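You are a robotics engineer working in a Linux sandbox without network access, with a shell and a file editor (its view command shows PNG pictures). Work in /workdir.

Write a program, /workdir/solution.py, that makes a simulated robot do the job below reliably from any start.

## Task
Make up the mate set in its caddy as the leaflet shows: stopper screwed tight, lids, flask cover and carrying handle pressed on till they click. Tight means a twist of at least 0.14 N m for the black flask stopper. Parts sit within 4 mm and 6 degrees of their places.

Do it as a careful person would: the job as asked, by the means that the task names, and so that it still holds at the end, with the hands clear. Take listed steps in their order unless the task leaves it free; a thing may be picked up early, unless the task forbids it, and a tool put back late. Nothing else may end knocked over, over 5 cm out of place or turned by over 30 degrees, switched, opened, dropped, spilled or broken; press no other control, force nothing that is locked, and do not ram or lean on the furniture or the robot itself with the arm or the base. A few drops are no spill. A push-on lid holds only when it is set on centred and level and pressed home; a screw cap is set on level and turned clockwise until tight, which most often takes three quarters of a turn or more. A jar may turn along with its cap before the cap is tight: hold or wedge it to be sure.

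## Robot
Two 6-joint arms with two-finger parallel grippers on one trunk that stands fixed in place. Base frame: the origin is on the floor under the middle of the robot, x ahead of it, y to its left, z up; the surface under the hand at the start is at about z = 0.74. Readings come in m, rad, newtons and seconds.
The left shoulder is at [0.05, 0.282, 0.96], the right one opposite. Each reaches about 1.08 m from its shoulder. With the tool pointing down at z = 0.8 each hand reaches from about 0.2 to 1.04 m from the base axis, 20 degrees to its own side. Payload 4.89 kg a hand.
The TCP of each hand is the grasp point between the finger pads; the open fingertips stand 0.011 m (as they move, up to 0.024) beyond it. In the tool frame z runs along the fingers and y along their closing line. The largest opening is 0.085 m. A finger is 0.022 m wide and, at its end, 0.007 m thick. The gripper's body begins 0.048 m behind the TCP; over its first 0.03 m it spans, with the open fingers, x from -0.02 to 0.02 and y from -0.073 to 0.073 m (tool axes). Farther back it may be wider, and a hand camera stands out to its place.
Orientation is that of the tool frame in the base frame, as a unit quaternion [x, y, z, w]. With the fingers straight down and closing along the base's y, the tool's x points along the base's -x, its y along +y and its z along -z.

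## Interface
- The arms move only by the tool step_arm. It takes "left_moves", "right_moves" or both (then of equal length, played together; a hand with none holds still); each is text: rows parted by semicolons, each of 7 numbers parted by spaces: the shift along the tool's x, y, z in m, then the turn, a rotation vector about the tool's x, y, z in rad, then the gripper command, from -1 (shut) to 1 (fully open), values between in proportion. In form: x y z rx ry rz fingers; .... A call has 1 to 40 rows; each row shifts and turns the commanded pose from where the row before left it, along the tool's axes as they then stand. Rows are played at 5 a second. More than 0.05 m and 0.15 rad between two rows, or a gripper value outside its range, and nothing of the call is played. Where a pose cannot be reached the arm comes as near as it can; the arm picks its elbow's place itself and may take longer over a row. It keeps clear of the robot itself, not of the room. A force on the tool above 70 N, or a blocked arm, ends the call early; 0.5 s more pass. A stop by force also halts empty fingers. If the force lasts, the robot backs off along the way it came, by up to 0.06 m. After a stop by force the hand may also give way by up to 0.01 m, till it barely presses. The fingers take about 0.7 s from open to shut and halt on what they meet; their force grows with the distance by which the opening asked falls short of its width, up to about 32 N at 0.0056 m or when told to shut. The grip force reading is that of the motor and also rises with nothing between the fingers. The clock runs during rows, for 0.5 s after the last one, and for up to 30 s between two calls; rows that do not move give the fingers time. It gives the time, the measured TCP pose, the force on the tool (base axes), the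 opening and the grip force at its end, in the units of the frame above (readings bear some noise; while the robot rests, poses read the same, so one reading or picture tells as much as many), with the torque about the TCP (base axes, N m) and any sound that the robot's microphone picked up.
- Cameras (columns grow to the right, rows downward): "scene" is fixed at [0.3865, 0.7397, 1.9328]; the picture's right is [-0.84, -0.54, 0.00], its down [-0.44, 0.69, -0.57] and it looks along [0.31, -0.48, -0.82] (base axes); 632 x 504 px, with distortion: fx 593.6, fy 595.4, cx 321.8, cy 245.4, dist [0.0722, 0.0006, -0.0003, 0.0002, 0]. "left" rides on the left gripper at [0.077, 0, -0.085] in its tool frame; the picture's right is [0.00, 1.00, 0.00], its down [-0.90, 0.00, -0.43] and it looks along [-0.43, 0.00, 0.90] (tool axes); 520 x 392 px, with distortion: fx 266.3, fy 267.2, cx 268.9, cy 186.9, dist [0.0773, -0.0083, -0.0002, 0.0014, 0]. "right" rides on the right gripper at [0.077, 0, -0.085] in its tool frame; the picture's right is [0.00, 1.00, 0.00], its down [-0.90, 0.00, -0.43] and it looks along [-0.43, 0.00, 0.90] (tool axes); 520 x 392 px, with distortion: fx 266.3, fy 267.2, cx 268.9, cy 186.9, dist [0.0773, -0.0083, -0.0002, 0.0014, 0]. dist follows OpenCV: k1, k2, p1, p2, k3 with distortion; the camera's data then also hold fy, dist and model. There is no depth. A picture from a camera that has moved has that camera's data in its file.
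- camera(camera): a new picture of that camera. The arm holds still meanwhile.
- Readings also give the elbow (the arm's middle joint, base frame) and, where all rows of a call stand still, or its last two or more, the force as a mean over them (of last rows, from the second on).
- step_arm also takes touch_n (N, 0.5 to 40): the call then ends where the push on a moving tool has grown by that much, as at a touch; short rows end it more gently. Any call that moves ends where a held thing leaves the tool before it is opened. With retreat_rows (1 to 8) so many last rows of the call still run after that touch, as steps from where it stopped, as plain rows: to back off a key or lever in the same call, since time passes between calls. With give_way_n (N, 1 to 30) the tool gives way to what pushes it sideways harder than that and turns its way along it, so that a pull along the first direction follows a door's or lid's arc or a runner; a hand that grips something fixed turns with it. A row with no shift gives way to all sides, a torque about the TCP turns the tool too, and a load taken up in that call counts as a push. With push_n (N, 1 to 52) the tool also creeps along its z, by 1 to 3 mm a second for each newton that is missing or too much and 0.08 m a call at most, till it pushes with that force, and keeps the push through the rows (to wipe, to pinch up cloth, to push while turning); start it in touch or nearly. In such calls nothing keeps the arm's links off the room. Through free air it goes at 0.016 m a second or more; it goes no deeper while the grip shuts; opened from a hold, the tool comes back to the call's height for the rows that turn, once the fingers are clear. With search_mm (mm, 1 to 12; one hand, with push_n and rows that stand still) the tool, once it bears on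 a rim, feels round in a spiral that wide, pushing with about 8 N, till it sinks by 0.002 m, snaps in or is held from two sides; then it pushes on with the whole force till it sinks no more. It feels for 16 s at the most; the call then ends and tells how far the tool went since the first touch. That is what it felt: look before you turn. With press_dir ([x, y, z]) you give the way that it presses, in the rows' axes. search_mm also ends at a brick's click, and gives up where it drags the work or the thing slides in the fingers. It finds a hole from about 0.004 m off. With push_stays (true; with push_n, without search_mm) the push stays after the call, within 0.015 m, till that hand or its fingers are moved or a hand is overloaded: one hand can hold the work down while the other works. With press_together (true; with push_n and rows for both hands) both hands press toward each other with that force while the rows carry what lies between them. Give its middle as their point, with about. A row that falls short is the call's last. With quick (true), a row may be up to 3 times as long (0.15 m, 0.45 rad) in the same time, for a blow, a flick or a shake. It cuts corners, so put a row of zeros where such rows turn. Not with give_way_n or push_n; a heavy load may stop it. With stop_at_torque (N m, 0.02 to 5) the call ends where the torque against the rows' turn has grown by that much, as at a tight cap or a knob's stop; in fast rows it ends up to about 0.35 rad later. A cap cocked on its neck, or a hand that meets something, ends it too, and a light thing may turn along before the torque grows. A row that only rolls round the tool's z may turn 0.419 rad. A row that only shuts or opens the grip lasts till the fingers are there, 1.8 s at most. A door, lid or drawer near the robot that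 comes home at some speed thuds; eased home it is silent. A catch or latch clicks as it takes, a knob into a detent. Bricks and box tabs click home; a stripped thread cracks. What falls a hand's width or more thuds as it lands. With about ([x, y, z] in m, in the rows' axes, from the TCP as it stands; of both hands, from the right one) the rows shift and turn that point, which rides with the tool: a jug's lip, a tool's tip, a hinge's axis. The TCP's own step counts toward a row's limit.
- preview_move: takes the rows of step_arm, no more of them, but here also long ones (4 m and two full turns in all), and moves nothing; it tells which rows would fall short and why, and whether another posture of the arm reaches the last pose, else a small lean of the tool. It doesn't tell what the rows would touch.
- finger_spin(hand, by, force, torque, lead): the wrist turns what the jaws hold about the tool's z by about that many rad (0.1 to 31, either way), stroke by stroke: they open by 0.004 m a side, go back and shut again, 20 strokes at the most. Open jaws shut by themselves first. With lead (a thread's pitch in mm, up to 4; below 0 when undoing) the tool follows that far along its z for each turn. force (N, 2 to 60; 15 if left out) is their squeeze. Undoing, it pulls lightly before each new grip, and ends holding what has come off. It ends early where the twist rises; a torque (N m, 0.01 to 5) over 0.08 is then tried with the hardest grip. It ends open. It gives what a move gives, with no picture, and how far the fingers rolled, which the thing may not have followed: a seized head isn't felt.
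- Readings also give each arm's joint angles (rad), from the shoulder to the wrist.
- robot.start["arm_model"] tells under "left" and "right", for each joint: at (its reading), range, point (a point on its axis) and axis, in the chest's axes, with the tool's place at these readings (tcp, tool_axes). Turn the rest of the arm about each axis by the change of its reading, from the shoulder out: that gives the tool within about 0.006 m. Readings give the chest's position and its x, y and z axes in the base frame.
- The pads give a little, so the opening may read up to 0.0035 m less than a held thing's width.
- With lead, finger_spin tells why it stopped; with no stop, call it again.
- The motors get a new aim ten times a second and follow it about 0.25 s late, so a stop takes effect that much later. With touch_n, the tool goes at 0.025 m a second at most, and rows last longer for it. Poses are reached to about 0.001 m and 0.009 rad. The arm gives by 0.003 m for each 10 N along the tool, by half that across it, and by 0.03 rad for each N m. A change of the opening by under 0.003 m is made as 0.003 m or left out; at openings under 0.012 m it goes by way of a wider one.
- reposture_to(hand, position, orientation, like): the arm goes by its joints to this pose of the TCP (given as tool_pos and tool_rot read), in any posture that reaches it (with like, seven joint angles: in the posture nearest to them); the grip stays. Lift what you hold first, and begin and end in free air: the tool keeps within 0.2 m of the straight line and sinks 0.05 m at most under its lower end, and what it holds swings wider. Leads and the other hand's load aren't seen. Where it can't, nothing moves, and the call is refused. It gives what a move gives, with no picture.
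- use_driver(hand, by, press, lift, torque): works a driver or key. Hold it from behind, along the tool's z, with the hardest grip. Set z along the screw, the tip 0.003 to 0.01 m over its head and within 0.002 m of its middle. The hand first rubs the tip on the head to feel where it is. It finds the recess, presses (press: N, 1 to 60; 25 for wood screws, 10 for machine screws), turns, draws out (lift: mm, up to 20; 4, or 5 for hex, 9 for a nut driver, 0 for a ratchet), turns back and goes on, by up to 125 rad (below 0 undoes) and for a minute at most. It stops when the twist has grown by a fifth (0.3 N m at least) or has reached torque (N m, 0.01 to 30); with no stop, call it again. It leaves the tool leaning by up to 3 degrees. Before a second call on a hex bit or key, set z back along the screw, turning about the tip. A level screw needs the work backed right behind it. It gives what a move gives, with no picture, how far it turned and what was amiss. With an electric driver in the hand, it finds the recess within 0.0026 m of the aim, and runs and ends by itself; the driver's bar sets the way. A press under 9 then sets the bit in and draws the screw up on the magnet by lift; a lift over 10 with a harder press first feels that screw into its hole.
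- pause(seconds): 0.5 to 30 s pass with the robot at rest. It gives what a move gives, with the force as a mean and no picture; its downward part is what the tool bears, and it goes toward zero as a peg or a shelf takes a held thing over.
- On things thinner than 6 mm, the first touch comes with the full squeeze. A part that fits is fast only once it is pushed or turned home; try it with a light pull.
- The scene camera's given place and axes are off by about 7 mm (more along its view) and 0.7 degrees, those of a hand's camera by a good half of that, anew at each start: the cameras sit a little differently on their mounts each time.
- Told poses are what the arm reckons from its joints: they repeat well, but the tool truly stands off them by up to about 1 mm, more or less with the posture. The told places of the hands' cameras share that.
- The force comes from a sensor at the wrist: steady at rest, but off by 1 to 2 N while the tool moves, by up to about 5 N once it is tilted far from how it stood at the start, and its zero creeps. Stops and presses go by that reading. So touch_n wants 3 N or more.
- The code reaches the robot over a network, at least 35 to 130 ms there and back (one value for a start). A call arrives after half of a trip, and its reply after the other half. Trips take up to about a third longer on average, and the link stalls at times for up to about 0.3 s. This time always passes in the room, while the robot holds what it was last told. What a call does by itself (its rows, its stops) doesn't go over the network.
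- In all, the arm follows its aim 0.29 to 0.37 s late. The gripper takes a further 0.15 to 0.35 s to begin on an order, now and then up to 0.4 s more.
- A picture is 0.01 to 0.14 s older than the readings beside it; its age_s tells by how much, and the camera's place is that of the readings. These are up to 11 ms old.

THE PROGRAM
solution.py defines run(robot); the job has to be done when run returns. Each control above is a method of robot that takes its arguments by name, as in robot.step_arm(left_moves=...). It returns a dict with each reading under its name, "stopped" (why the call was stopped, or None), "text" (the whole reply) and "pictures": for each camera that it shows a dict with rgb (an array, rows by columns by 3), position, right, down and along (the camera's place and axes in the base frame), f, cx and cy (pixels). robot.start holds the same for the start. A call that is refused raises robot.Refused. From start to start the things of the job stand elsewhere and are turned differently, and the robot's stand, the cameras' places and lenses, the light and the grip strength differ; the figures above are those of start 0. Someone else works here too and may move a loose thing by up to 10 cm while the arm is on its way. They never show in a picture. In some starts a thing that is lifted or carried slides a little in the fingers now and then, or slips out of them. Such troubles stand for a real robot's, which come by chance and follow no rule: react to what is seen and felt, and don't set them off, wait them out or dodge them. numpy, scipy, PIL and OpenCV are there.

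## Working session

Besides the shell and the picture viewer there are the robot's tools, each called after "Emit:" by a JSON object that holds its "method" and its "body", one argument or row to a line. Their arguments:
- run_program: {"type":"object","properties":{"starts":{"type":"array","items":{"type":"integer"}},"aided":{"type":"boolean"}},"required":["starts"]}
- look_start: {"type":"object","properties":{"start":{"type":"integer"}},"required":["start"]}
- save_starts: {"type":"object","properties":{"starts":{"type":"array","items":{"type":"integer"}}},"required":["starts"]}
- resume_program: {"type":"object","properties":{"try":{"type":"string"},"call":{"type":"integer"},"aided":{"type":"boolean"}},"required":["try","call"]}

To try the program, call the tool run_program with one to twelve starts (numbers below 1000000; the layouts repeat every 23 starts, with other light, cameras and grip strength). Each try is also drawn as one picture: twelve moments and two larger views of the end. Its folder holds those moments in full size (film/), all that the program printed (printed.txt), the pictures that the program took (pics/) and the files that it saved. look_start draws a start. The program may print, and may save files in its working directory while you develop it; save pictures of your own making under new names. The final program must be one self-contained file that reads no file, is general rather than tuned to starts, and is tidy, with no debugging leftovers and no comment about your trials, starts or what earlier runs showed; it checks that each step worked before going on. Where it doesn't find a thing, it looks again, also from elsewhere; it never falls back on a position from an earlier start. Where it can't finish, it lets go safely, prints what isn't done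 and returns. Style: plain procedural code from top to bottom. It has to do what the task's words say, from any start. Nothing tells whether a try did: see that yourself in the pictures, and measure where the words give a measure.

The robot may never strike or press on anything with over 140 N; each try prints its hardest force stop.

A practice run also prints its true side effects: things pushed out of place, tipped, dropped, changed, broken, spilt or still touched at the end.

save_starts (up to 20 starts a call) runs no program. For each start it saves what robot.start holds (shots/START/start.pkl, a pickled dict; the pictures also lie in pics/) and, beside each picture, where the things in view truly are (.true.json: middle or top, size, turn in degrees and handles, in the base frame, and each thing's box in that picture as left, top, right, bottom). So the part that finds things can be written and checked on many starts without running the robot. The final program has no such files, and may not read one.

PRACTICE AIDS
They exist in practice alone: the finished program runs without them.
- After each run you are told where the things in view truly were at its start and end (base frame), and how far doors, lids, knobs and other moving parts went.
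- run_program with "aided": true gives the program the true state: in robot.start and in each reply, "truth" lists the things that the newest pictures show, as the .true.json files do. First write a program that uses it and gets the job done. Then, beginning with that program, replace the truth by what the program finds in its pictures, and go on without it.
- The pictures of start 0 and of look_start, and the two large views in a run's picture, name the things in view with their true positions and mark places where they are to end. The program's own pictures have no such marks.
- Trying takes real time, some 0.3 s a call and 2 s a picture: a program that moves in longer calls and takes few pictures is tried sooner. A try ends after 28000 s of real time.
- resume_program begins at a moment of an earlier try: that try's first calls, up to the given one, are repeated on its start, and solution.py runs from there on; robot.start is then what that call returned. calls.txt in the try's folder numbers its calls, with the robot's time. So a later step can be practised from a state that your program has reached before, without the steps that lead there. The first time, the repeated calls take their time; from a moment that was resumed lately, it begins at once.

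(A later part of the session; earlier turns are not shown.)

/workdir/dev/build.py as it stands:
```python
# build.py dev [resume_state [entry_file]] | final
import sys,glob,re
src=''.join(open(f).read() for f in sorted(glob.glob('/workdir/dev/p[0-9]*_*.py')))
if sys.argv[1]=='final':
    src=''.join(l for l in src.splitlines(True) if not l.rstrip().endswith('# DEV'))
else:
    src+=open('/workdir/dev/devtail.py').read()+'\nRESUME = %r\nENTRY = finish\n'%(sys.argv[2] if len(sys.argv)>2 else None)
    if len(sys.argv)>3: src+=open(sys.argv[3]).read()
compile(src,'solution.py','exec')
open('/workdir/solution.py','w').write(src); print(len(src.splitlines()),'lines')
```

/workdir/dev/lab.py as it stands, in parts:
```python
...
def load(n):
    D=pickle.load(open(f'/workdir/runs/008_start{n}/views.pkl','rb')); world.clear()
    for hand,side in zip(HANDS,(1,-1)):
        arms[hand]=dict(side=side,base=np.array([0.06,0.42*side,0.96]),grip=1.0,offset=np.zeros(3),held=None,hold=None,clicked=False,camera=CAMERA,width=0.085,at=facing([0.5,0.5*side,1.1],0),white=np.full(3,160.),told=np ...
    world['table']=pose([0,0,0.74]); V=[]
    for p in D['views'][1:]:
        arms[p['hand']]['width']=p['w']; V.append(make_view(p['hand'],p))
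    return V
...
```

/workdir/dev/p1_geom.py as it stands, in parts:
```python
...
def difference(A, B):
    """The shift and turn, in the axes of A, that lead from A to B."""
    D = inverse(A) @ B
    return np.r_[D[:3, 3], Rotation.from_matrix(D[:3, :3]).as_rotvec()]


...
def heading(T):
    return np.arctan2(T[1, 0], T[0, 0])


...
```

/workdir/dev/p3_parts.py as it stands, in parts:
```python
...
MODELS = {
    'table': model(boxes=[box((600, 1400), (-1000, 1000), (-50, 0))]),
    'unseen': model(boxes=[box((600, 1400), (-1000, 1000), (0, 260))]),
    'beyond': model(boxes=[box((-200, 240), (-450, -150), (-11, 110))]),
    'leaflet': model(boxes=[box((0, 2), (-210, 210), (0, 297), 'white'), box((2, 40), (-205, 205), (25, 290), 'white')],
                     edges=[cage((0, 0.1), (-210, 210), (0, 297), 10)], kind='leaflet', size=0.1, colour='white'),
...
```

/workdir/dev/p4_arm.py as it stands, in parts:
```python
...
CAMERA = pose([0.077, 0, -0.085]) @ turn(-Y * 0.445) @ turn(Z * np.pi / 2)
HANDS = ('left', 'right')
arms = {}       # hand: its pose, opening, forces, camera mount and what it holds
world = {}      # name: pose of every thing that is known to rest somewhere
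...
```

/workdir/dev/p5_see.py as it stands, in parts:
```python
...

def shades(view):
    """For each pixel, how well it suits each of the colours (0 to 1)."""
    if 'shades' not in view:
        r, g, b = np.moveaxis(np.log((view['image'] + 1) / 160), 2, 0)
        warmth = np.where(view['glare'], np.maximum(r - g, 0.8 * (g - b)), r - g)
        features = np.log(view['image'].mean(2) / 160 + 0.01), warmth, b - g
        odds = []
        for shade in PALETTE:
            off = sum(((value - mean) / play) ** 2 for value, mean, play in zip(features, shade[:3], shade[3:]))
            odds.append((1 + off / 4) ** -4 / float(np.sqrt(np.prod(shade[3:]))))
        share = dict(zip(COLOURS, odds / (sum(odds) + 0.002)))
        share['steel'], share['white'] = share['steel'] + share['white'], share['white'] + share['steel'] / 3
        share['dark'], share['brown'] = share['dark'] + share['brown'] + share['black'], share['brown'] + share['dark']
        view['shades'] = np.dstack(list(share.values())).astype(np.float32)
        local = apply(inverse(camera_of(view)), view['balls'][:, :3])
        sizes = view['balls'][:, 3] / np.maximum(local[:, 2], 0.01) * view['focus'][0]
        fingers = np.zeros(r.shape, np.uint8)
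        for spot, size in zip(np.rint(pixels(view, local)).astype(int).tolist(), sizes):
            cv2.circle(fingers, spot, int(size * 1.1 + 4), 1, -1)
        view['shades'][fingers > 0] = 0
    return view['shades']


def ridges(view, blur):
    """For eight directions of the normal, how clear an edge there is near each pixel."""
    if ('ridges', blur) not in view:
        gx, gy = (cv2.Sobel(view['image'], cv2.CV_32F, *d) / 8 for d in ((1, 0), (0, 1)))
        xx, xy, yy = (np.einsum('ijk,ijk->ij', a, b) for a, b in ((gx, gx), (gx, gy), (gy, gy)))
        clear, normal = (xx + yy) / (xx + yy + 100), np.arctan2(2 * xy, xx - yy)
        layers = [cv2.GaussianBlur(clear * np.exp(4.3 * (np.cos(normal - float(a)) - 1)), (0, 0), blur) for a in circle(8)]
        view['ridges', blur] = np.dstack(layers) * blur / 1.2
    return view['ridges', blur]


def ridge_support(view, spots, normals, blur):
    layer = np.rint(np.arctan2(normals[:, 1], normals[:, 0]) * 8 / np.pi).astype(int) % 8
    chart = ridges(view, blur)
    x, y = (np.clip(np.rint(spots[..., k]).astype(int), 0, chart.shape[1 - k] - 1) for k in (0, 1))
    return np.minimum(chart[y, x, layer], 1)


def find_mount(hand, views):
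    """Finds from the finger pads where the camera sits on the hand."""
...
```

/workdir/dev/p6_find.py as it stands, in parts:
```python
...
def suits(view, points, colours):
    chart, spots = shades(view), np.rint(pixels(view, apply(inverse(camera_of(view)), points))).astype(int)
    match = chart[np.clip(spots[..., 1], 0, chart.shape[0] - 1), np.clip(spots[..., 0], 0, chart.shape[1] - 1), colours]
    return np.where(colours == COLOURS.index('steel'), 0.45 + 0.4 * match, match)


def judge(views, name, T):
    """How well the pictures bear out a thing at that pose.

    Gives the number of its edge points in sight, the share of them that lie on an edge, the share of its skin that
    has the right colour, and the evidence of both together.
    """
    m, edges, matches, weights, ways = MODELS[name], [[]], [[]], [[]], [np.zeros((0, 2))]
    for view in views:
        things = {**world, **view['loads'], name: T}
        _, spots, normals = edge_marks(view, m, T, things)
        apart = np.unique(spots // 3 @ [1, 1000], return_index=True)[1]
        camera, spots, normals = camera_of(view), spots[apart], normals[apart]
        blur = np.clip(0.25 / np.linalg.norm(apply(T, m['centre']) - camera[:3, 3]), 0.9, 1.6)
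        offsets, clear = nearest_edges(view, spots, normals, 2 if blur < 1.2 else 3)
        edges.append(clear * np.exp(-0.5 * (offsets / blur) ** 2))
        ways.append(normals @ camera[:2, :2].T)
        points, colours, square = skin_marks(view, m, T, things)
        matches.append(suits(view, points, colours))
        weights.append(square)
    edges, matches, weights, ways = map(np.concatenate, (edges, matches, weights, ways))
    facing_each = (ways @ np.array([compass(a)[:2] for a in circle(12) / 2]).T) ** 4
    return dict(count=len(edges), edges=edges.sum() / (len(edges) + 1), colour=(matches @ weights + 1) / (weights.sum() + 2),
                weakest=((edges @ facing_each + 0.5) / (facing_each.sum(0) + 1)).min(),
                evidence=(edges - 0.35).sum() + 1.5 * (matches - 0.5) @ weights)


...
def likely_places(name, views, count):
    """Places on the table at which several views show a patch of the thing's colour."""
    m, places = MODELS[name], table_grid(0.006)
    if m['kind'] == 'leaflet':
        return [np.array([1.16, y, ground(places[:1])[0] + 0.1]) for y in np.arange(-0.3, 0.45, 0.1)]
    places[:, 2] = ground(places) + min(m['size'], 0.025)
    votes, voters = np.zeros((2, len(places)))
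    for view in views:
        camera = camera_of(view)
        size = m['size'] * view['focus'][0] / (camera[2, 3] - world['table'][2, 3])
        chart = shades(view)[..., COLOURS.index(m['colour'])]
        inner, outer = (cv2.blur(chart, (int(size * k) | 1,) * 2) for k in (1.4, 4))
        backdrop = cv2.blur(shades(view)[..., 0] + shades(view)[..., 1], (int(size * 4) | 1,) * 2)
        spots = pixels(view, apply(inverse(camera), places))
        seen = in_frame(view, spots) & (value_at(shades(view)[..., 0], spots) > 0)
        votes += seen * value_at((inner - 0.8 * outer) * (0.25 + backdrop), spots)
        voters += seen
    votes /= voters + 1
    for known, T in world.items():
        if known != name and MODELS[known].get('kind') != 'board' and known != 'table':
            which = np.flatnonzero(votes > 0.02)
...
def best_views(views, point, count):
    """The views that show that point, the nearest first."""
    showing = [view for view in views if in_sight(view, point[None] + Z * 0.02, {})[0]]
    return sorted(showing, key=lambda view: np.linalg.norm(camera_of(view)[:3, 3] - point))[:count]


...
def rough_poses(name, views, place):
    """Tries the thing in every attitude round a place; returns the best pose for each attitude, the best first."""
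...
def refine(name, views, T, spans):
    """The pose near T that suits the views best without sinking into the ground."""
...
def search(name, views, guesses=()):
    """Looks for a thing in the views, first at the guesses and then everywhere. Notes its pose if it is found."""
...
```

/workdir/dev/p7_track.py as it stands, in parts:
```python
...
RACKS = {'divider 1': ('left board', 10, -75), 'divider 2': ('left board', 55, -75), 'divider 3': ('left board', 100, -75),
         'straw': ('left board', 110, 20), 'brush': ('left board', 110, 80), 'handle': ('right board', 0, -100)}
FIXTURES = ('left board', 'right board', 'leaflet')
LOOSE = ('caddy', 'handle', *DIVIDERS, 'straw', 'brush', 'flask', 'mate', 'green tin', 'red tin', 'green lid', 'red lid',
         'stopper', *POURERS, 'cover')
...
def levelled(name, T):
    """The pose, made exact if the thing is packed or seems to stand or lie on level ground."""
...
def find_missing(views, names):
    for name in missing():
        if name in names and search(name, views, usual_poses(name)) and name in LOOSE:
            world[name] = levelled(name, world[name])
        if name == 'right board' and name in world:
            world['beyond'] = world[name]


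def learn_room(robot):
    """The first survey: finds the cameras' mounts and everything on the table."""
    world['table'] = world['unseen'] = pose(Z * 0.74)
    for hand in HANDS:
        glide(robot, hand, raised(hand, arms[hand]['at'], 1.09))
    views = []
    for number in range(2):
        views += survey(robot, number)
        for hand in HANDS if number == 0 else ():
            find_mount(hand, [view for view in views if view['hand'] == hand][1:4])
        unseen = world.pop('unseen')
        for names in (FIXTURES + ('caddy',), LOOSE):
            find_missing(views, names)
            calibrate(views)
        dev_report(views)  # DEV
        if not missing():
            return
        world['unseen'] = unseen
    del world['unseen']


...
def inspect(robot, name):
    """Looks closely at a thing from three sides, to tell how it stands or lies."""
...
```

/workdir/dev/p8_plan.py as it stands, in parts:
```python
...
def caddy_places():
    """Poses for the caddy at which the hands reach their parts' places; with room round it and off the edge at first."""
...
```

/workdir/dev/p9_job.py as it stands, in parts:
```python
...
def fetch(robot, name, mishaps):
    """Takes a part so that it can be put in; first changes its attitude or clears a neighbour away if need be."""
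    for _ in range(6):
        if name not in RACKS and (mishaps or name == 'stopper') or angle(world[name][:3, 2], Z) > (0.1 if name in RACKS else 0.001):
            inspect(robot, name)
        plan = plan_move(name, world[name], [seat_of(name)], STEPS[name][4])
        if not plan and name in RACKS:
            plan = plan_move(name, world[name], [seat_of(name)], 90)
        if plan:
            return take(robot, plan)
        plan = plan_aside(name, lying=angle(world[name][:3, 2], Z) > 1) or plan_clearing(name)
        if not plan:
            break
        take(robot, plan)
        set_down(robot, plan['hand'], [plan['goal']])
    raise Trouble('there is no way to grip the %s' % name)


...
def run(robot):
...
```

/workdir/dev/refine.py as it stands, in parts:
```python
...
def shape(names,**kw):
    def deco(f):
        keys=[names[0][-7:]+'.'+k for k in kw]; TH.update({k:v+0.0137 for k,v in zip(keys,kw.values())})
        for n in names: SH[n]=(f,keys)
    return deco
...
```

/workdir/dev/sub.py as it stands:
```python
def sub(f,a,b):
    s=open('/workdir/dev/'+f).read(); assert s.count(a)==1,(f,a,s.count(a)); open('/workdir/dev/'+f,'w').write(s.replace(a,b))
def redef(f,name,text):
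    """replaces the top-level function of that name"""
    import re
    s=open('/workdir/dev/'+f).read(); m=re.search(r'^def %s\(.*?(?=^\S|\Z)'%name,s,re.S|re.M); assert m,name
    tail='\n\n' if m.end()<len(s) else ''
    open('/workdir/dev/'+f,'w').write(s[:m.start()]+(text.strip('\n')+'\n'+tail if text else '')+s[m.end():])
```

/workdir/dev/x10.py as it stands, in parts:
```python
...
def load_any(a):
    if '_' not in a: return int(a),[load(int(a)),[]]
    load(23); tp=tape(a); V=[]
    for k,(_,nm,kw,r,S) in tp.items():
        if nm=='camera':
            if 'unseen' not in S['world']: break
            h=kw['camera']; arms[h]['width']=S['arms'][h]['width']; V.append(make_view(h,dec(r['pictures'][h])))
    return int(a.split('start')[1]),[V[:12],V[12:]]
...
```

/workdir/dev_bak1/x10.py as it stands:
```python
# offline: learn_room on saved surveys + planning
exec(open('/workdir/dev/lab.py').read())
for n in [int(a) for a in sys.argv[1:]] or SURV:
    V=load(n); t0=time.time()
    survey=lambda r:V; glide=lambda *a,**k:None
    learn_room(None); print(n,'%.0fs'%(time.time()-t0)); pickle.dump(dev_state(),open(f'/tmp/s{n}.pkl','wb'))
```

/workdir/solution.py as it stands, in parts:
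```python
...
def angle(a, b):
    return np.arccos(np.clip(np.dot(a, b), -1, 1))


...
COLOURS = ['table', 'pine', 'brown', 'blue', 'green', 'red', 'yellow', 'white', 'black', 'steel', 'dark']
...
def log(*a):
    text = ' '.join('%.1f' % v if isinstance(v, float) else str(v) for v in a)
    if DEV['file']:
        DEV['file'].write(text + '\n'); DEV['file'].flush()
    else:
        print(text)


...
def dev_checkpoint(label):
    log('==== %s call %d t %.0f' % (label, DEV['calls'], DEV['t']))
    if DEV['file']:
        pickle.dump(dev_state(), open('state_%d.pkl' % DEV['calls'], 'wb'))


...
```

View /workdir/v/a.png

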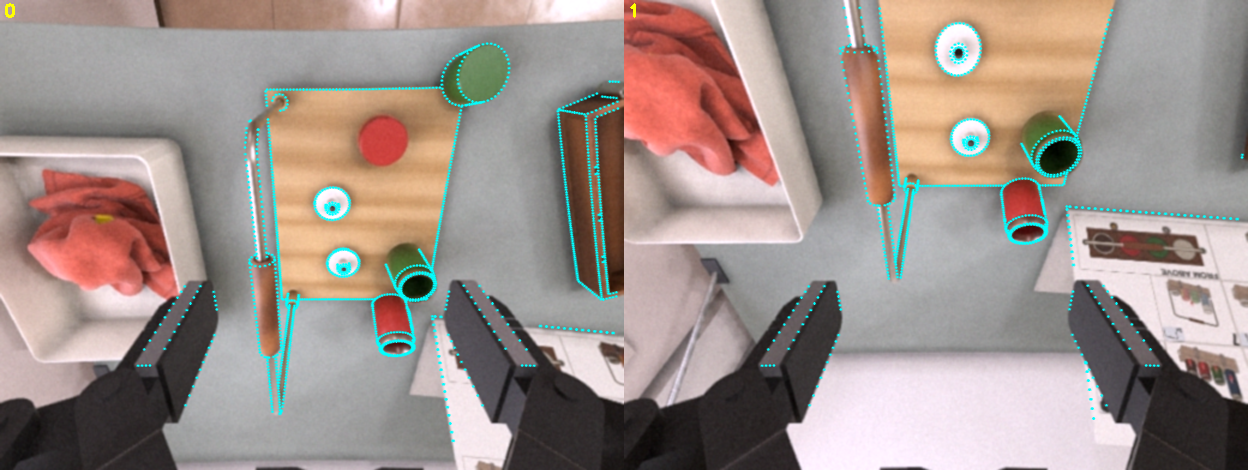

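```bash
cd /workdir; export OMP_NUM_THREADS=1 OPENBLAS_NUM_THREADS=1; cat > /tmp/y.py <<'EOF'
NOMAIN=1; exec(open('/workdir/dev/x10.py').read())
n,V=load_any('43'); V=V[0]; S=pickle.load(open(f'/tmp/s{n}.pkl','rb')); B=S['world']['right board']; print(B[:3,3]*1000)
for hand in HANDS: find_mount(hand,[v for v in V if v['hand']==hand][1:4]); print(difference(CAMERA,arms[hand]['camera'])*1000)
print(search('left board',V), world['left board'][:3,3]*1000)
name='right board'; m=MODELS[name]
for place in likely_places(name,V,5):
    near=best_views(V,place,4); print(' place',place*1000,len(near))
    for T in rough_poses(name,near,place)[:4] if near else ():
        U=refine(name,near,T,(9,6,3,2)); j=judge(near,name,U)
        print('   ',T[:2,3]*1000,'%.0f'%np.degrees(heading(T)),U[:2,3]*1000,'%.0f'%np.degrees(heading(U)),'n%d e%.0f w%.0f c%.0f ev%.0f'%(j['count'],j['edges']*100,j['weakest']*100,j['colour']*100,j['evidence']))
EOF
python /tmp/y.py | head -16
```

```text
[ 829.7 -219.8  751. ]
[ 1.6  2.7 -3.4 -3.2 -2.  -4.3]
[-3.   0.4 -0.3 -2.4  2.3  2. ]
True [819.1 403.8 750.7]
 place [821.2 411.9 775.7] 4
    [801.2 406.2] 0 [798.4 405.8] 1 n710 e24 w23 c65 ev1
    [761.9 406.2] -5 [761.4 410.3] -4 n664 e16 w14 c61 ev-70
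    [840.6 406.2] 5 [838.2 406.1] 1 n723 e23 w20 c63 ev-21
    [789.2 406.1] -10 [788.6 407. ] -7 n702 e15 w13 c64 ev-67
 place [ 829.3 -213.1  765. ] 4
    [ 829.3 -218.7] 0 [ 829.9 -219.9] -0 n883 e38 w35 c73 ev163
    [ 830.  -218.7] -5 [ 825.2 -219.4] -0 n881 e39 w32 c73 ev179
    [ 822.  -218.7] 5 [ 829.8 -219.8] 0 n893 e37 w35 c72 ev157
    [ 830.6 -225.5] -10 [ 830.2 -227. ] -8 n887 e22 w21 c69 ev3
 place [ 683.4 -241.3  765. ] 4
    [ 744.1 -213.6] -5 [ 740.4 -214.8] -3 n863 e25 w21 c54 ev-59
```

```bash
cd /workdir; export OMP_NUM_THREADS=1 OPENBLAS_NUM_THREADS=1; python - <<'EOF'
exec(open('/workdir/dev/sub.py').read())
sub('p7_track.py',"for names in (FIXTURES + ('caddy',), LOOSE):","for names in (FIXTURES + ('caddy',), FIXTURES + LOOSE):")
sub('p6_find.py',"camera[:3, 3]), 0.9, 1.6)","camera[:3, 3]), 0.9, 1.6) + 0.8 * (m['kind'] == 'board')")
sub('p9_job.py',"""        if name not in RACKS and (mishaps or name == 'stopper') or angle(world[name][:3, 2], Z) > (0.1 if name in RACKS else 0.001):
""","""        world[name] = levelled(name, world[name])
        if name not in RACKS and (mishaps or name == 'stopper') or angle(world[name][:3, 2], Z) > (0.1 if name in RACKS else 0.001):
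""")
EOF
python dev/x10.py 43 25 33; cat > dev/e_survey.py <<'EOF'


def finish(robot):
    for name in LOOSE:
        if name in world and name not in RACKS and name != 'caddy' and (name == 'stopper' or angle(levelled(name, world[name])[:3, 2], Z) > 0.001):
            try:
                inspect(robot, name)
            except Trouble as trouble:
                log('TROUBLE', trouble)
    dev_checkpoint('inspected')
EOF
python dev/build.py dev && cat dev/e_survey.py >> solution.py
```

```text
43 (20) 32s 
25 (2) 41s brush [-2. -1. -5.] T0/0
33 (10) 42s stopper [-3. -3. -5.] T180/90
1954 lines
```

Emit:
{"method": "run_program", "body": {
  "starts": [70,71,73,75,79,80,81,84,88,89,90,91],
  "aided": true
}}

```text
start 70: the simulator could not run this start; take another

start 71: the simulator could not run this start; take another

start 73: the simulator could not run this start; take another

start 75: the simulator could not run this start; take another

start 79: the simulator could not run this start; take another

start 80: the simulator could not run this start; take another

start 81: the simulator could not run this start; take another

start 84: the simulator could not run this start; take another

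start 88: the program did not end by itself; ended at 67 s after 28 calls; force stops 0; side effects: none; picture: runs/017_start88/film.png
truly, at the start (base frame, m): mate caddy middle [0.846, 0.021, 0.768], turned -170.0 degrees; caddy divider middle [0.832, 0.174, 0.784], turned 2.0 degrees; caddy divider middle [0.877, 0.176, 0.784], turned 2.0 degrees; caddy divider middle [0.922, 0.177, 0.784], turned 2.0 degrees; slim blue flask middle [0.815, 0.341, 0.822], turned -40.0 degrees; small wooden mate middle [0.729, 0.166, 0.791], turned 173.0 degrees; steel mate straw middle [0.929, 0.273, 0.826], turned -88.0 degrees; straw brush middle [0.927, 0.333, 0.813], turned -88.0 degrees; green yerba tin middle [0.861, -0.305, 0.789], turned 175.0 degrees; white pourer middle [1.002, -0.379, 0.761], turned 70.0 degrees; red sugar tin middle [0.832, -0.414, 0.789], turned -93.0 degrees; white pourer middle [1.001, -0.275, 0.761], turned -107.0 degrees; black flask stopper middle [0.651, 0.252, 0.754], turned -74.0 degrees; steel flask cover middle [0.726, 0.336, 0.771], turned -76.0 degrees; green tin lid middle [0.709, -0.253, 0.769], turned 18.0 degrees; red tin lid middle [0.738, -0.356, 0.769], turned -38.0 degrees
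truly, at the end (base frame, m): mate caddy middle [0.846, 0.021, 0.768], turned -170.0 degrees; caddy divider middle [0.832, 0.174, 0.784], turned 2.0 degrees; caddy divider middle [0.877, 0.176, 0.784], turned 2.0 degrees; caddy divider middle [0.922, 0.177, 0.784], turned 2.0 degrees; slim blue flask middle [0.815, 0.341, 0.822], turned -40.0 degrees; small wooden mate middle [0.729, 0.166, 0.791], turned 173.0 degrees; steel mate straw middle [0.929, 0.273, 0.826], turned -88.0 degrees; straw brush middle [0.927, 0.333, 0.813], turned -88.0 degrees; green yerba tin middle [0.861, -0.305, 0.789], turned 175.0 degrees; white pourer middle [1.002, -0.379, 0.761], turned 70.0 degrees; red sugar tin middle [0.832, -0.414, 0.789], turned -93.0 degrees; white pourer middle [1.001, -0.275, 0.761], turned -107.0 degrees; black flask stopper middle [0.651, 0.252, 0.754], turned -74.0 degrees; steel flask cover middle [0.726, 0.336, 0.771], turned -76.0 degrees; green tin lid middle [0.709, -0.253, 0.769], turned 18.0 degrees; red tin lid middle [0.738, -0.356, 0.769], turned -38.0 degrees

start 89: the simulator could not run this start; take another

start 90: the simulator could not run this start; take another

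start 91: the simulator could not run this start; take another
```

```bash
cd /workdir; ls runs | tail -14; ls -la runs/017_start88 runs/017_start70 2>/dev/null | head -30; tail -5 runs/017_start88/log.txt; cat runs/017_start88/printed.txt | tail; free -m; df -h /workdir /tmp | cat; du -sh runs; ps aux --sort=-rss | head -5 | cut -c1-200
```

```text
016_start60
016_start63
017_start70
017_start71
017_start73
017_start75
017_start79
017_start80
017_start81
017_start84
017_start88
017_start89
017_start90
017_start91
runs/017_start70:
total 4852
drwxr-xr-x  4 agent agent    4096 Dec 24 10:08 .
drwxr-xr-x 51 agent agent    4096 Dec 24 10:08 ..
drwxr-xr-x  2 agent agent    4096 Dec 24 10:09 .link
-rw-r--r--  1 agent agent     159 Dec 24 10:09 log.txt
drwxr-xr-x  2 agent agent    4096 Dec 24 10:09 pics
-rw-r--r--  1 agent agent       0 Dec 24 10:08 printed.txt
-rw-r--r--  1 agent agent   95228 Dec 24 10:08 solution.py
-rw-r--r--  1 agent agent 4848777 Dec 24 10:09 tape.pkl

runs/017_start88:
total 5824
drwxr-xr-x  4 agent agent    4096 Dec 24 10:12 .
drwxr-xr-x 51 agent agent    4096 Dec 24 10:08 ..
-rw-r--r--  1 agent agent     494 Jan  1  1970 calls.txt
drwxr-xr-x  2 agent agent    4096 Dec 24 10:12 film
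-rw-r--r--  1 agent agent 1276902 Jan  1  1970 film.png
-rw-r--r--  1 agent agent     159 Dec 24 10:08 log.txt
drwxr-xr-x  2 agent agent    4096 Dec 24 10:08 pics
-rw-r--r--  1 agent agent       0 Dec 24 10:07 printed.txt
-rw-r--r--  1 agent agent   95228 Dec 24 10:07 solution.py
-rw-r--r--  1 agent agent 4561361 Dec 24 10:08 tape.pkl
#20 pic right
#22 pic right
#24 pic right
#26 pic right
#28 pic right
               total        used        free      shared  buff/cache   available
Mem:            3984         348        3670          13         178        3636
Swap:              0           0           0
Filesystem      Size  Used Avail Use% Mounted on
/dev/vda        252G  3.0G   79G   4% /
/dev/vda        252G  3.0G   79G   4% /
1.5G	runs
USER       PID %CPU %MEM    VSZ   RSS TTY      STAT START   TIME COMMAND
root         1  0.4  0.3  67008 14664 ?        S<Ll 06:08   1:01 /process_api --firecracker-init --addr 0.0.0.0:2024 --max-ws-buffer-size 32768 --block-local-connections --log-vsock-port 5002 --contro
agent    24891  0.0  0.1   7112  4236 ?        R    10:19   0:00 ps aux --sort=-rss
agent      446  0.0  0.0   6124  3360 ?        Ss   06:08   0:00 bash /dev/fd/3
```

```bash
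cd /workdir; export OMP_NUM_THREADS=1 OPENBLAS_NUM_THREADS=1; dmesg 2>/dev/null | tail -3; cat > /tmp/y.py <<'EOF'
import resource
NOMAIN=1; exec(open('/workdir/dev/x10.py').read())
rss=lambda: resource.getrusage(resource.RUSAGE_SELF).ru_maxrss//1024
print('import',rss()); n,V=load_any('35'); print('loaded',rss())
survey=lambda r,k:V[k]; glide=lambda *a,**k:None; dev_report=lambda v:None
import cProfile,pstats
cProfile.run('learn_room(None)','/tmp/prof'); print('done',rss(),[len([k for k in v if k[0]=='ridges']) for v in V[0]])
caddy_places(); print('places',rss())
pstats.Stats('/tmp/prof').sort_stats('tottime').print_stats(9)
EOF
python /tmp/y.py | grep -v "^$" | cut -c1-150
```

```text
import 84
loaded 127
done 506 [2, 3, 3, 3, 2, 2, 2, 3, 3, 3, 2, 2]
places 506
Thu Dec 24 10:19:56 2026    /tmp/prof
         7560476 function calls in 38.461 seconds
   Ordered by: internal time
   List reduced from 289 to 9 due to restriction <9>
   ncalls  tottime  percall  cumtime  percall filename:lineno(function)
    42672    4.060    0.000    4.821    0.000 /workdir/dev/p5_see.py:44(pixels)
   257319    3.579    0.000    3.579    0.000 {method 'reduce' of 'numpy.ufunc' objects}
   191505    3.063    0.000    3.100    0.000 /workdir/dev/p1_geom.py:48(apply)
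    19650    2.438    0.000    4.607    0.000 /workdir/dev/p2_shape.py:99(hidden)
    27820    1.738    0.000    1.919    0.000 /workdir/dev/p5_see.py:70(passes)
     4360    1.685    0.000    3.192    0.001 /workdir/dev/p5_see.py:224(ridge_support)
       43    1.577    0.037   21.381    0.497 /workdir/dev/p6_find.py:134(rough_poses)
     5014    1.499    0.000    3.892    0.001 /workdir/dev/p6_find.py:15(suits)
     4856    1.324    0.000    2.749    0.001 /workdir/dev/p5_see.py:100(nearest_edges)
```

```bash
cd /workdir; export OMP_NUM_THREADS=1 OPENBLAS_NUM_THREADS=1; python - <<'EOF'
exec(open('/workdir/dev/sub.py').read())
sub('p5_see.py','''suits each of the colours (0 to 1)."""''','''suits each of the colours (0 to 255)."""''')
sub('p5_see.py',"view['shades'] = np.dstack(list(share.values())).astype(np.float32)","view['shades'] = as_bytes(list(share.values()))")
sub('p5_see.py',"view['ridges', blur] = np.dstack(layers) * blur / 1.2","view['ridges', blur] = as_bytes([layer * blur / 1.2 for layer in layers])")
sub('p5_see.py',"return np.minimum(chart[y, x, layer], 1)","return chart[y, x, layer] / 255")
sub('p5_see.py',"def shades(view):","""def as_bytes(layers):
    return np.dstack([np.minimum(layer * 255 + 0.99, 255).astype(np.uint8) for layer in layers])


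def shades(view):""")
sub('p6_find.py',"chart.shape[1] - 1), colours]\n","chart.shape[1] - 1), colours] / 255\n")
sub('p6_find.py',"chart = shades(view)[..., COLOURS.index(m['colour'])]\n","chart = shades(view)[..., COLOURS.index(m['colour'])] / 255\n")
sub('p6_find.py',"cv2.blur(shades(view)[..., 0] + shades(view)[..., 1], ","cv2.blur(shades(view)[..., :2].sum(2) / 255, ")
EOF
python /tmp/y.py | head -4;  python dev/build.py dev && cat dev/e_survey.py >> solution.py; rm -rf runs/017_start*
```

```text
import 84
loaded 127
done 297 [2, 3, 3, 3, 2, 2, 2, 3, 3, 3, 2, 2]
places 297
1958 lines
```

Emit:
{"method": "run_program", "body": {
  "starts": [70,71,75,79,80,84,88,89],
  "aided": true
}}

```text
start 70: the program ran to its end; ended at 312 s after 106 calls; force stops 0; side effects: none; picture: runs/018_start70/film.png
truly, at the start (base frame, m): mate caddy middle [0.83, -0.04, 0.768], turned -159.0 degrees; caddy divider middle [0.83, 0.18, 0.784], turned 0.0 degrees; caddy divider middle [0.875, 0.18, 0.784], turned 0.0 degrees; caddy divider middle [0.92, 0.18, 0.784], turned 0.0 degrees; slim blue flask middle [0.734, 0.466, 0.768], turned -176.0 degrees; small wooden mate middle [0.751, 0.161, 0.791], turned -135.0 degrees; steel mate straw middle [0.93, 0.275, 0.826], turned -90.0 degrees; straw brush middle [0.93, 0.335, 0.814], turned -90.0 degrees; green yerba tin middle [0.895, -0.314, 0.789], turned 2.0 degrees; white pourer middle [0.812, -0.352, 0.764], turned -23.0 degrees; red sugar tin middle [1.013, -0.27, 0.784], turned -162.0 degrees; white pourer middle [0.974, -0.368, 0.764], turned -173.0 degrees; black flask stopper middle [0.692, 0.281, 0.765], turned -46.0 degrees; steel flask cover middle [0.684, 0.389, 0.766], turned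 76.0 degrees; green tin lid middle [0.652, -0.381, 0.765], turned -138.0 degrees; red tin lid middle [0.688, -0.248, 0.766], turned -79.0 degrees
truly, at the end (base frame, m): mate caddy middle [0.83, -0.04, 0.768], turned -159.0 degrees; caddy divider middle [0.83, 0.18, 0.784], turned 0.0 degrees; caddy divider middle [0.875, 0.18, 0.784], turned 0.0 degrees; caddy divider middle [0.92, 0.18, 0.784], turned 0.0 degrees; slim blue flask middle [0.734, 0.466, 0.768], turned -176.0 degrees; small wooden mate middle [0.751, 0.161, 0.791], turned -135.0 degrees; steel mate straw middle [0.93, 0.275, 0.826], turned -90.0 degrees; straw brush middle [0.93, 0.335, 0.814], turned -90.0 degrees; green yerba tin middle [0.895, -0.314, 0.789], turned 2.0 degrees; white pourer middle [0.812, -0.352, 0.764], turned -23.0 degrees; red sugar tin middle [1.013, -0.27, 0.784], turned -162.0 degrees; white pourer middle [0.974, -0.368, 0.764], turned -173.0 degrees; black flask stopper middle [0.692, 0.281, 0.765], turned -46.0 degrees; steel flask cover middle [0.684, 0.389, 0.766], turned 76.0 degrees; green tin lid middle [0.652, -0.381, 0.765], turned -138.0 degrees; red tin lid middle [0.688, -0.248, 0.766], turned -79.0 degrees
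t 312 cpu 77 packed 0 troubles 0

start 71: the program ran to its end; ended at 266 s after 93 calls; force stops 0; side effects: none; picture: runs/018_start71/film.png
truly, at the start (base frame, m): mate caddy middle [0.778, 0.126, 0.768], turned -177.0 degrees; caddy divider middle [0.83, 0.33, 0.784], turned 0.0 degrees; caddy divider middle [0.875, 0.33, 0.784], turned 0.0 degrees; caddy divider middle [0.92, 0.33, 0.784], turned 0.0 degrees; slim blue flask middle [0.966, 0.626, 0.767], turned 175.0 degrees; small wooden mate middle [0.702, 0.332, 0.791], turned -41.0 degrees; steel mate straw middle [0.93, 0.425, 0.826], turned -90.0 degrees; straw brush middle [0.93, 0.485, 0.814], turned -90.0 degrees; green yerba tin middle [1.036, -0.203, 0.769], turned 94.0 degrees; white pourer middle [0.791, -0.146, 0.764], turned -89.0 degrees; red sugar tin middle [0.879, -0.239, 0.789], turned -89.0 degrees; white pourer middle [0.791, -0.228, 0.764], turned 135.0 degrees; black flask stopper middle [0.661, 0.493, 0.754], turned 21.0 degrees; steel flask cover middle [0.825, 0.52, 0.771], turned 24.0 degrees; green tin lid middle [0.671, -0.137, 0.769], turned 140.0 degrees; red tin lid middle [0.68, -0.226, 0.769], turned -166.0 degrees
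truly, at the end (base frame, m): mate caddy middle [0.778, 0.126, 0.768], turned -177.0 degrees; caddy divider middle [0.83, 0.33, 0.784], turned 0.0 degrees; caddy divider middle [0.875, 0.33, 0.784], turned 0.0 degrees; caddy divider middle [0.92, 0.33, 0.784], turned 0.0 degrees; slim blue flask middle [0.966, 0.626, 0.767], turned 175.0 degrees; small wooden mate middle [0.702, 0.332, 0.791], turned -41.0 degrees; steel mate straw middle [0.93, 0.425, 0.826], turned -90.0 degrees; straw brush middle [0.93, 0.485, 0.814], turned -90.0 degrees; green yerba tin middle [1.036, -0.203, 0.769], turned 94.0 degrees; white pourer middle [0.791, -0.146, 0.764], turned -89.0 degrees; red sugar tin middle [0.879, -0.239, 0.789], turned -89.0 degrees; white pourer middle [0.791, -0.228, 0.764], turned 135.0 degrees; black flask stopper middle [0.661, 0.493, 0.754], turned 21.0 degrees; steel flask cover middle [0.825, 0.52, 0.771], turned 24.0 degrees; green tin lid middle [0.671, -0.137, 0.769], turned 140.0 degrees; red tin lid middle [0.68, -0.226, 0.769], turned -166.0 degrees
t 266 cpu 68 packed 0 troubles 1

start 75: the program ran to its end; ended at 218 s after 74 calls; force stops 0; side effects: none; picture: runs/018_start75/film.png
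truly, at the start (base frame, m): mate caddy middle [0.774, -0.161, 0.768], turned 9.0 degrees; caddy divider middle [0.829, 0.187, 0.784], turned -1.0 degrees; caddy divider middle [0.874, 0.186, 0.784], turned -1.0 degrees; caddy divider middle [0.919, 0.185, 0.784], turned -1.0 degrees; slim blue flask middle [0.785, 0.365, 0.822], turned 168.0 degrees; small wooden mate middle [0.736, 0.168, 0.791], turned 49.0 degrees; steel mate straw middle [0.931, 0.28, 0.826], turned -91.0 degrees; straw brush middle [0.932, 0.34, 0.813], turned -91.0 degrees; green yerba tin middle [1.02, -0.339, 0.783], turned -86.0 degrees; white pourer middle [0.863, -0.303, 0.764], turned 93.0 degrees; red sugar tin middle [0.997, -0.175, 0.778], turned 152.0 degrees; white pourer middle [0.825, -0.39, 0.764], turned -90.0 degrees; black flask stopper middle [0.915, 0.435, 0.754], turned 77.0 degrees; steel flask cover middle [0.673, 0.34, 0.769], turned -166.0 degrees; green tin lid middle [0.695, -0.299, 0.769], turned -92.0 degrees; red tin lid middle [0.695, -0.39, 0.769], turned -101.0 degrees
truly, at the end (base frame, m): mate caddy middle [0.774, -0.161, 0.768], turned 9.0 degrees; caddy divider middle [0.829, 0.187, 0.784], turned -1.0 degrees; caddy divider middle [0.874, 0.186, 0.784], turned -1.0 degrees; caddy divider middle [0.919, 0.185, 0.784], turned -1.0 degrees; slim blue flask middle [0.785, 0.365, 0.822], turned 168.0 degrees; small wooden mate middle [0.736, 0.168, 0.791], turned 49.0 degrees; steel mate straw middle [0.931, 0.28, 0.826], turned -91.0 degrees; straw brush middle [0.932, 0.34, 0.813], turned -91.0 degrees; green yerba tin middle [1.02, -0.339, 0.783], turned -86.0 degrees; white pourer middle [0.863, -0.303, 0.764], turned 93.0 degrees; red sugar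 tin middle [0.997, -0.175, 0.778], turned 152.0 degrees; white pourer middle [0.825, -0.39, 0.764], turned -90.0 degrees; black flask stopper middle [0.915, 0.435, 0.754], turned 77.0 degrees; steel flask cover middle [0.673, 0.34, 0.769], turned -166.0 degrees; green tin lid middle [0.695, -0.299, 0.769], turned -92.0 degrees; red tin lid middle [0.695, -0.39, 0.769], turned -101.0 degrees
t 218 cpu 43 packed 0 troubles 0

start 79: the program ran to its end; ended at 324 s after 115 calls; force stops 0; side effects: none; picture: runs/018_start79/film.png
truly, at the start (base frame, m): mate caddy middle [0.825, -0.052, 0.768], turned -91.0 degrees; caddy divider middle [0.83, 0.18, 0.784], turned 0.0 degrees; caddy divider middle [0.875, 0.18, 0.784], turned 0.0 degrees; caddy divider middle [0.92, 0.18, 0.784], turned 0.0 degrees; slim blue flask middle [0.853, 0.481, 0.767], turned 179.0 degrees; small wooden mate middle [0.702, 0.133, 0.791], turned 140.0 degrees; steel mate straw middle [0.93, 0.275, 0.826], turned -90.0 degrees; straw brush middle [0.93, 0.335, 0.814], turned -90.0 degrees; green yerba tin middle [0.839, -0.267, 0.789], turned -108.0 degrees; white pourer middle [1.006, -0.356, 0.76], turned -135.0 degrees; red sugar tin middle [0.945, -0.181, 0.768], turned 169.0 degrees; white pourer middle [0.827, -0.392, 0.764], turned -91.0 degrees; black flask stopper middle [0.641, 0.285, 0.76], turned -87.0 degrees; steel flask cover middle [0.763, 0.338, 0.771], turned 37.0 degrees; green tin lid middle [0.694, -0.233, 0.765], turned -72.0 degrees; red tin lid middle [0.736, -0.356, 0.769], turned 152.0 degrees
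truly, at the end (base frame, m): mate caddy middle [0.825, -0.052, 0.768], turned -91.0 degrees; caddy divider middle [0.83, 0.18, 0.784], turned 0.0 degrees; caddy divider middle [0.875, 0.18, 0.784], turned 0.0 degrees; caddy divider middle [0.92, 0.18, 0.784], turned 0.0 degrees; slim blue flask middle [0.853, 0.481, 0.767], turned 179.0 degrees; small wooden mate middle [0.702, 0.133, 0.791], turned 140.0 degrees; steel mate straw middle [0.93, 0.275, 0.826], turned -90.0 degrees; straw brush middle [0.93, 0.335, 0.814], turned -90.0 degrees; green yerba tin middle [0.839, -0.267, 0.789], turned -108.0 degrees; white pourer middle [1.006, -0.356, 0.76], turned -135.0 degrees; red sugar tin middle [0.945, -0.181, 0.768], turned 169.0 degrees; white pourer middle [0.827, -0.392, 0.764], turned -91.0 degrees; black flask stopper middle [0.641, 0.285, 0.76], turned -87.0 degrees; steel flask cover middle [0.763, 0.338, 0.771], turned 37.0 degrees; green tin lid middle [0.694, -0.233, 0.765], turned -72.0 degrees; red tin lid middle [0.736, -0.356, 0.769], turned 152.0 degrees
t 323 cpu 72 packed 0 troubles 1

start 80: the program ran to its end; ended at 300 s after 99 calls; force stops 0; side effects: none; picture: runs/018_start80/film.png
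truly, at the start (base frame, m): mate caddy middle [0.86, 0.047, 0.768], turned -32.0 degrees; caddy divider middle [0.83, 0.28, 0.784], turned 0.0 degrees; caddy divider middle [0.875, 0.28, 0.784], turned 0.0 degrees; caddy divider middle [0.92, 0.28, 0.784], turned 0.0 degrees; slim blue flask middle [0.757, 0.566, 0.768], turned -176.0 degrees; small wooden mate middle [0.705, 0.272, 0.791], turned 15.0 degrees; steel mate straw middle [0.93, 0.375, 0.826], turned -90.0 degrees; straw brush middle [0.93, 0.435, 0.814], turned -90.0 degrees; green yerba tin middle [1.076, -0.17, 0.769], turned -100.0 degrees; white pourer middle [0.925, -0.158, 0.764], turned 8.0 degrees; red sugar tin middle [0.911, -0.289, 0.789], turned -94.0 degrees; white pourer middle [1.001, -0.257, 0.762], turned 75.0 degrees; black flask stopper middle [0.866, 0.405, 0.765], turned 17.0 degrees; steel flask cover middle [0.667, 0.471, 0.766], turned 50.0 degrees; green tin lid middle [0.701, -0.155, 0.769], turned 34.0 degrees; red tin lid middle [0.727, -0.264, 0.769], turned 72.0 degrees
truly, at the end (base frame, m): mate caddy middle [0.86, 0.047, 0.768], turned -32.0 degrees; caddy divider middle [0.83, 0.28, 0.784], turned 0.0 degrees; caddy divider middle [0.875, 0.28, 0.784], turned 0.0 degrees; caddy divider middle [0.92, 0.28, 0.784], turned 0.0 degrees; slim blue flask middle [0.757, 0.566, 0.768], turned -176.0 degrees; small wooden mate middle [0.705, 0.272, 0.791], turned 15.0 degrees; steel mate straw middle [0.93, 0.375, 0.826], turned -90.0 degrees; straw brush middle [0.93, 0.435, 0.814], turned -90.0 degrees; green yerba tin middle [1.076, -0.17, 0.769], turned -100.0 degrees; white pourer middle [0.993, -0.261, 0.775], turned -12.0 degrees; red sugar tin middle [0.931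, -0.373, 0.793], turned -117.0 degrees; white pourer middle [1.065, -0.311, 0.753], turned 63.0 degrees; black flask stopper middle [0.866, 0.405, 0.765], turned 17.0 degrees; steel flask cover middle [0.667, 0.471, 0.766], turned 50.0 degrees; green tin lid middle [0.787, -0.171, 0.779], turned 16.0 degrees; red tin lid middle [0.773, -0.275, 0.774], turned 48.0 degrees
t 300 cpu 103 packed 0 troubles 3

start 84: the program ran to its end; ended at 203 s after 67 calls; force stops 0; side effects: none; picture: runs/018_start84/film.png
truly, at the start (base frame, m): mate caddy middle [0.857, -0.086, 0.768], turned 6.0 degrees; caddy divider middle [0.815, 0.185, 0.784], turned 2.0 degrees; caddy divider middle [0.86, 0.186, 0.784], turned 2.0 degrees; caddy divider middle [0.905, 0.188, 0.784], turned 2.0 degrees; slim blue flask middle [0.802, 0.324, 0.822], turned -8.0 degrees; small wooden mate middle [0.72, 0.165, 0.791], turned 56.0 degrees; steel mate straw middle [0.911, 0.283, 0.826], turned -88.0 degrees; straw brush middle [0.909, 0.343, 0.813], turned -88.0 degrees; green yerba tin middle [1.01, -0.313, 0.784], turned -131.0 degrees; white pourer middle [0.874, -0.253, 0.764], turned 140.0 degrees; red sugar tin middle [0.956, -0.413, 0.789], turned 178.0 degrees; white pourer middle [0.846, -0.38, 0.764], turned 140.0 degrees; black flask stopper middle [0.731, 0.294, 0.765], turned 28.0 degrees; steel flask cover middle [0.693, 0.391, 0.768], turned -19.0 degrees; green tin lid middle [0.745, -0.232, 0.765], turned -137.0 degrees; red tin lid middle [0.7, -0.359, 0.769], turned 21.0 degrees
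truly, at the end (base frame, m): mate caddy middle [0.857, -0.086, 0.768], turned 6.0 degrees; caddy divider middle [0.815, 0.185, 0.784], turned 2.0 degrees; caddy divider middle [0.86, 0.186, 0.784], turned 2.0 degrees; caddy divider middle [0.905, 0.188, 0.784], turned 2.0 degrees; slim blue flask middle [0.802, 0.324, 0.822], turned -8.0 degrees; small wooden mate middle [0.72, 0.165, 0.791], turned 56.0 degrees; steel mate straw middle [0.911, 0.283, 0.826], turned -88.0 degrees; straw brush middle [0.909, 0.343, 0.813], turned -88.0 degrees; green yerba tin middle [1.01, -0.313, 0.784], turned -131.0 degrees; white pourer middle [0.874, -0.253, 0.764], turned 140.0 degrees; red sugar tin middle [0.956, -0.413, 0.789], turned 178.0 degrees; white pourer middle [0.846, -0.38, 0.764], turned 140.0 degrees; black flask stopper middle [0.731, 0.294, 0.765], turned 28.0 degrees; steel flask cover middle [0.693, 0.391, 0.768], turned -19.0 degrees; green tin lid middle [0.745, -0.232, 0.765], turned -137.0 degrees; red tin lid middle [0.7, -0.359, 0.769], turned 21.0 degrees
t 203 cpu 35 packed 0 troubles 0

start 88: the program ran to its end; ended at 261 s after 88 calls; force stops 0; side effects: none; picture: runs/018_start88/film.png
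truly, at the start (base frame, m): mate caddy middle [0.846, 0.021, 0.768], turned -170.0 degrees; caddy divider middle [0.832, 0.174, 0.784], turned 2.0 degrees; caddy divider middle [0.877, 0.176, 0.784], turned 2.0 degrees; caddy divider middle [0.922, 0.177, 0.784], turned 2.0 degrees; slim blue flask middle [0.815, 0.341, 0.822], turned -40.0 degrees; small wooden mate middle [0.729, 0.166, 0.791], turned 173.0 degrees; steel mate straw middle [0.929, 0.273, 0.826], turned -88.0 degrees; straw brush middle [0.927, 0.333, 0.813], turned -88.0 degrees; green yerba tin middle [0.861, -0.305, 0.789], turned 175.0 degrees; white pourer middle [1.002, -0.379, 0.761], turned 70.0 degrees; red sugar tin middle [0.832, -0.414, 0.789], turned -93.0 degrees; white pourer middle [1.001, -0.275, 0.761], turned -107.0 degrees; black flask stopper middle [0.651, 0.252, 0.754], turned -74.0 degrees; steel flask cover middle [0.726, 0.336, 0.771], turned -76.0 degrees; green tin lid middle [0.709, -0.253, 0.769], turned 18.0 degrees; red tin lid middle [0.738, -0.356, 0.769], turned -38.0 degrees
truly, at the end (base frame, m): mate caddy middle [0.846, 0.021, 0.768], turned -170.0 degrees; caddy divider middle [0.832, 0.174, 0.784], turned 2.0 degrees; caddy divider middle [0.877, 0.176, 0.784], turned 2.0 degrees; caddy divider middle [0.922, 0.177, 0.784], turned 2.0 degrees; slim blue flask middle [0.815, 0.341, 0.822], turned -40.0 degrees; small wooden mate middle [0.729, 0.166, 0.791], turned 173.0 degrees; steel mate straw middle [0.929, 0.273, 0.826], turned -88.0 degrees; straw brush middle [0.927, 0.333, 0.813], turned -88.0 degrees; green yerba tin middle [0.89, -0.359, 0.789], turned 170.0 degrees; white pourer middle [1.04, -0.424, 0.758], turned 116.0 degrees; red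 sugar tin middle [0.851, -0.467, 0.789], turned -99.0 degrees; white pourer middle [1.04, -0.316, 0.759], turned -61.0 degrees; black flask stopper middle [0.651, 0.252, 0.754], turned -74.0 degrees; steel flask cover middle [0.726, 0.336, 0.771], turned -76.0 degrees; green tin lid middle [0.735, -0.268, 0.765], turned 31.0 degrees; red tin lid middle [0.763, -0.397, 0.769], turned -44.0 degrees
t 261 cpu 78 packed 0 troubles 1

start 89: the program ran to its end; ended at 294 s after 104 calls; force stops 0; side effects: none; picture: runs/018_start89/film.png
truly, at the start (base frame, m): mate caddy middle [0.809, 0.123, 0.768], turned -157.0 degrees; caddy divider middle [0.83, 0.33, 0.784], turned 0.0 degrees; caddy divider middle [0.875, 0.33, 0.784], turned 0.0 degrees; caddy divider middle [0.92, 0.33, 0.784], turned 0.0 degrees; slim blue flask middle [1.067, 0.362, 0.767], turned 93.0 degrees; small wooden mate middle [0.745, 0.327, 0.791], turned -90.0 degrees; steel mate straw middle [0.93, 0.425, 0.826], turned -90.0 degrees; straw brush middle [0.93, 0.485, 0.814], turned -90.0 degrees; green yerba tin middle [0.91, -0.145, 0.789], turned -90.0 degrees; white pourer middle [0.913, -0.24, 0.764], turned 113.0 degrees; red sugar tin middle [1.011, -0.161, 0.784], turned -56.0 degrees; white pourer middle [0.815, -0.258, 0.764], turned 101.0 degrees; black flask stopper middle [0.99, 0.52, 0.754], turned -82.0 degrees; steel flask cover middle [0.722, 0.505, 0.771], turned -128.0 degrees; green tin lid middle [0.659, -0.099, 0.764], turned 64.0 degrees; red tin lid middle [0.726, -0.198, 0.769], turned 134.0 degrees
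truly, at the end (base frame, m): mate caddy middle [0.809, 0.123, 0.768], turned -157.0 degrees; caddy divider middle [0.83, 0.33, 0.784], turned 0.0 degrees; caddy divider middle [0.875, 0.33, 0.784], turned 0.0 degrees; caddy divider middle [0.92, 0.33, 0.784], turned 0.0 degrees; slim blue flask middle [1.067, 0.362, 0.767], turned 93.0 degrees; small wooden mate middle [0.745, 0.327, 0.791], turned -90.0 degrees; steel mate straw middle [0.93, 0.425, 0.826], turned -90.0 degrees; straw brush middle [0.928, 0.485, 0.814], turned -87.0 degrees; green yerba tin middle [0.91, -0.145, 0.789], turned -90.0 degrees; white pourer middle [0.913, -0.24, 0.764], turned 113.0 degrees; red sugar tin middle [1.011, -0.161, 0.784], turned -56.0 degrees; black flask stopper middle [0.99, 0.52, 0.754], turned -82.0 degrees; steel flask cover middle [0.722, 0.505, 0.771], turned -128.0 degrees; green tin lid middle [0.659, -0.099, 0.764], turned 64.0 degrees; red tin lid middle [0.726, -0.198, 0.769], turned 134.0 degrees; carrying handle middle [0.83, -0.32, 0.858], turned 0.0 degrees
t 294 cpu 80 packed 0 troubles 1
```

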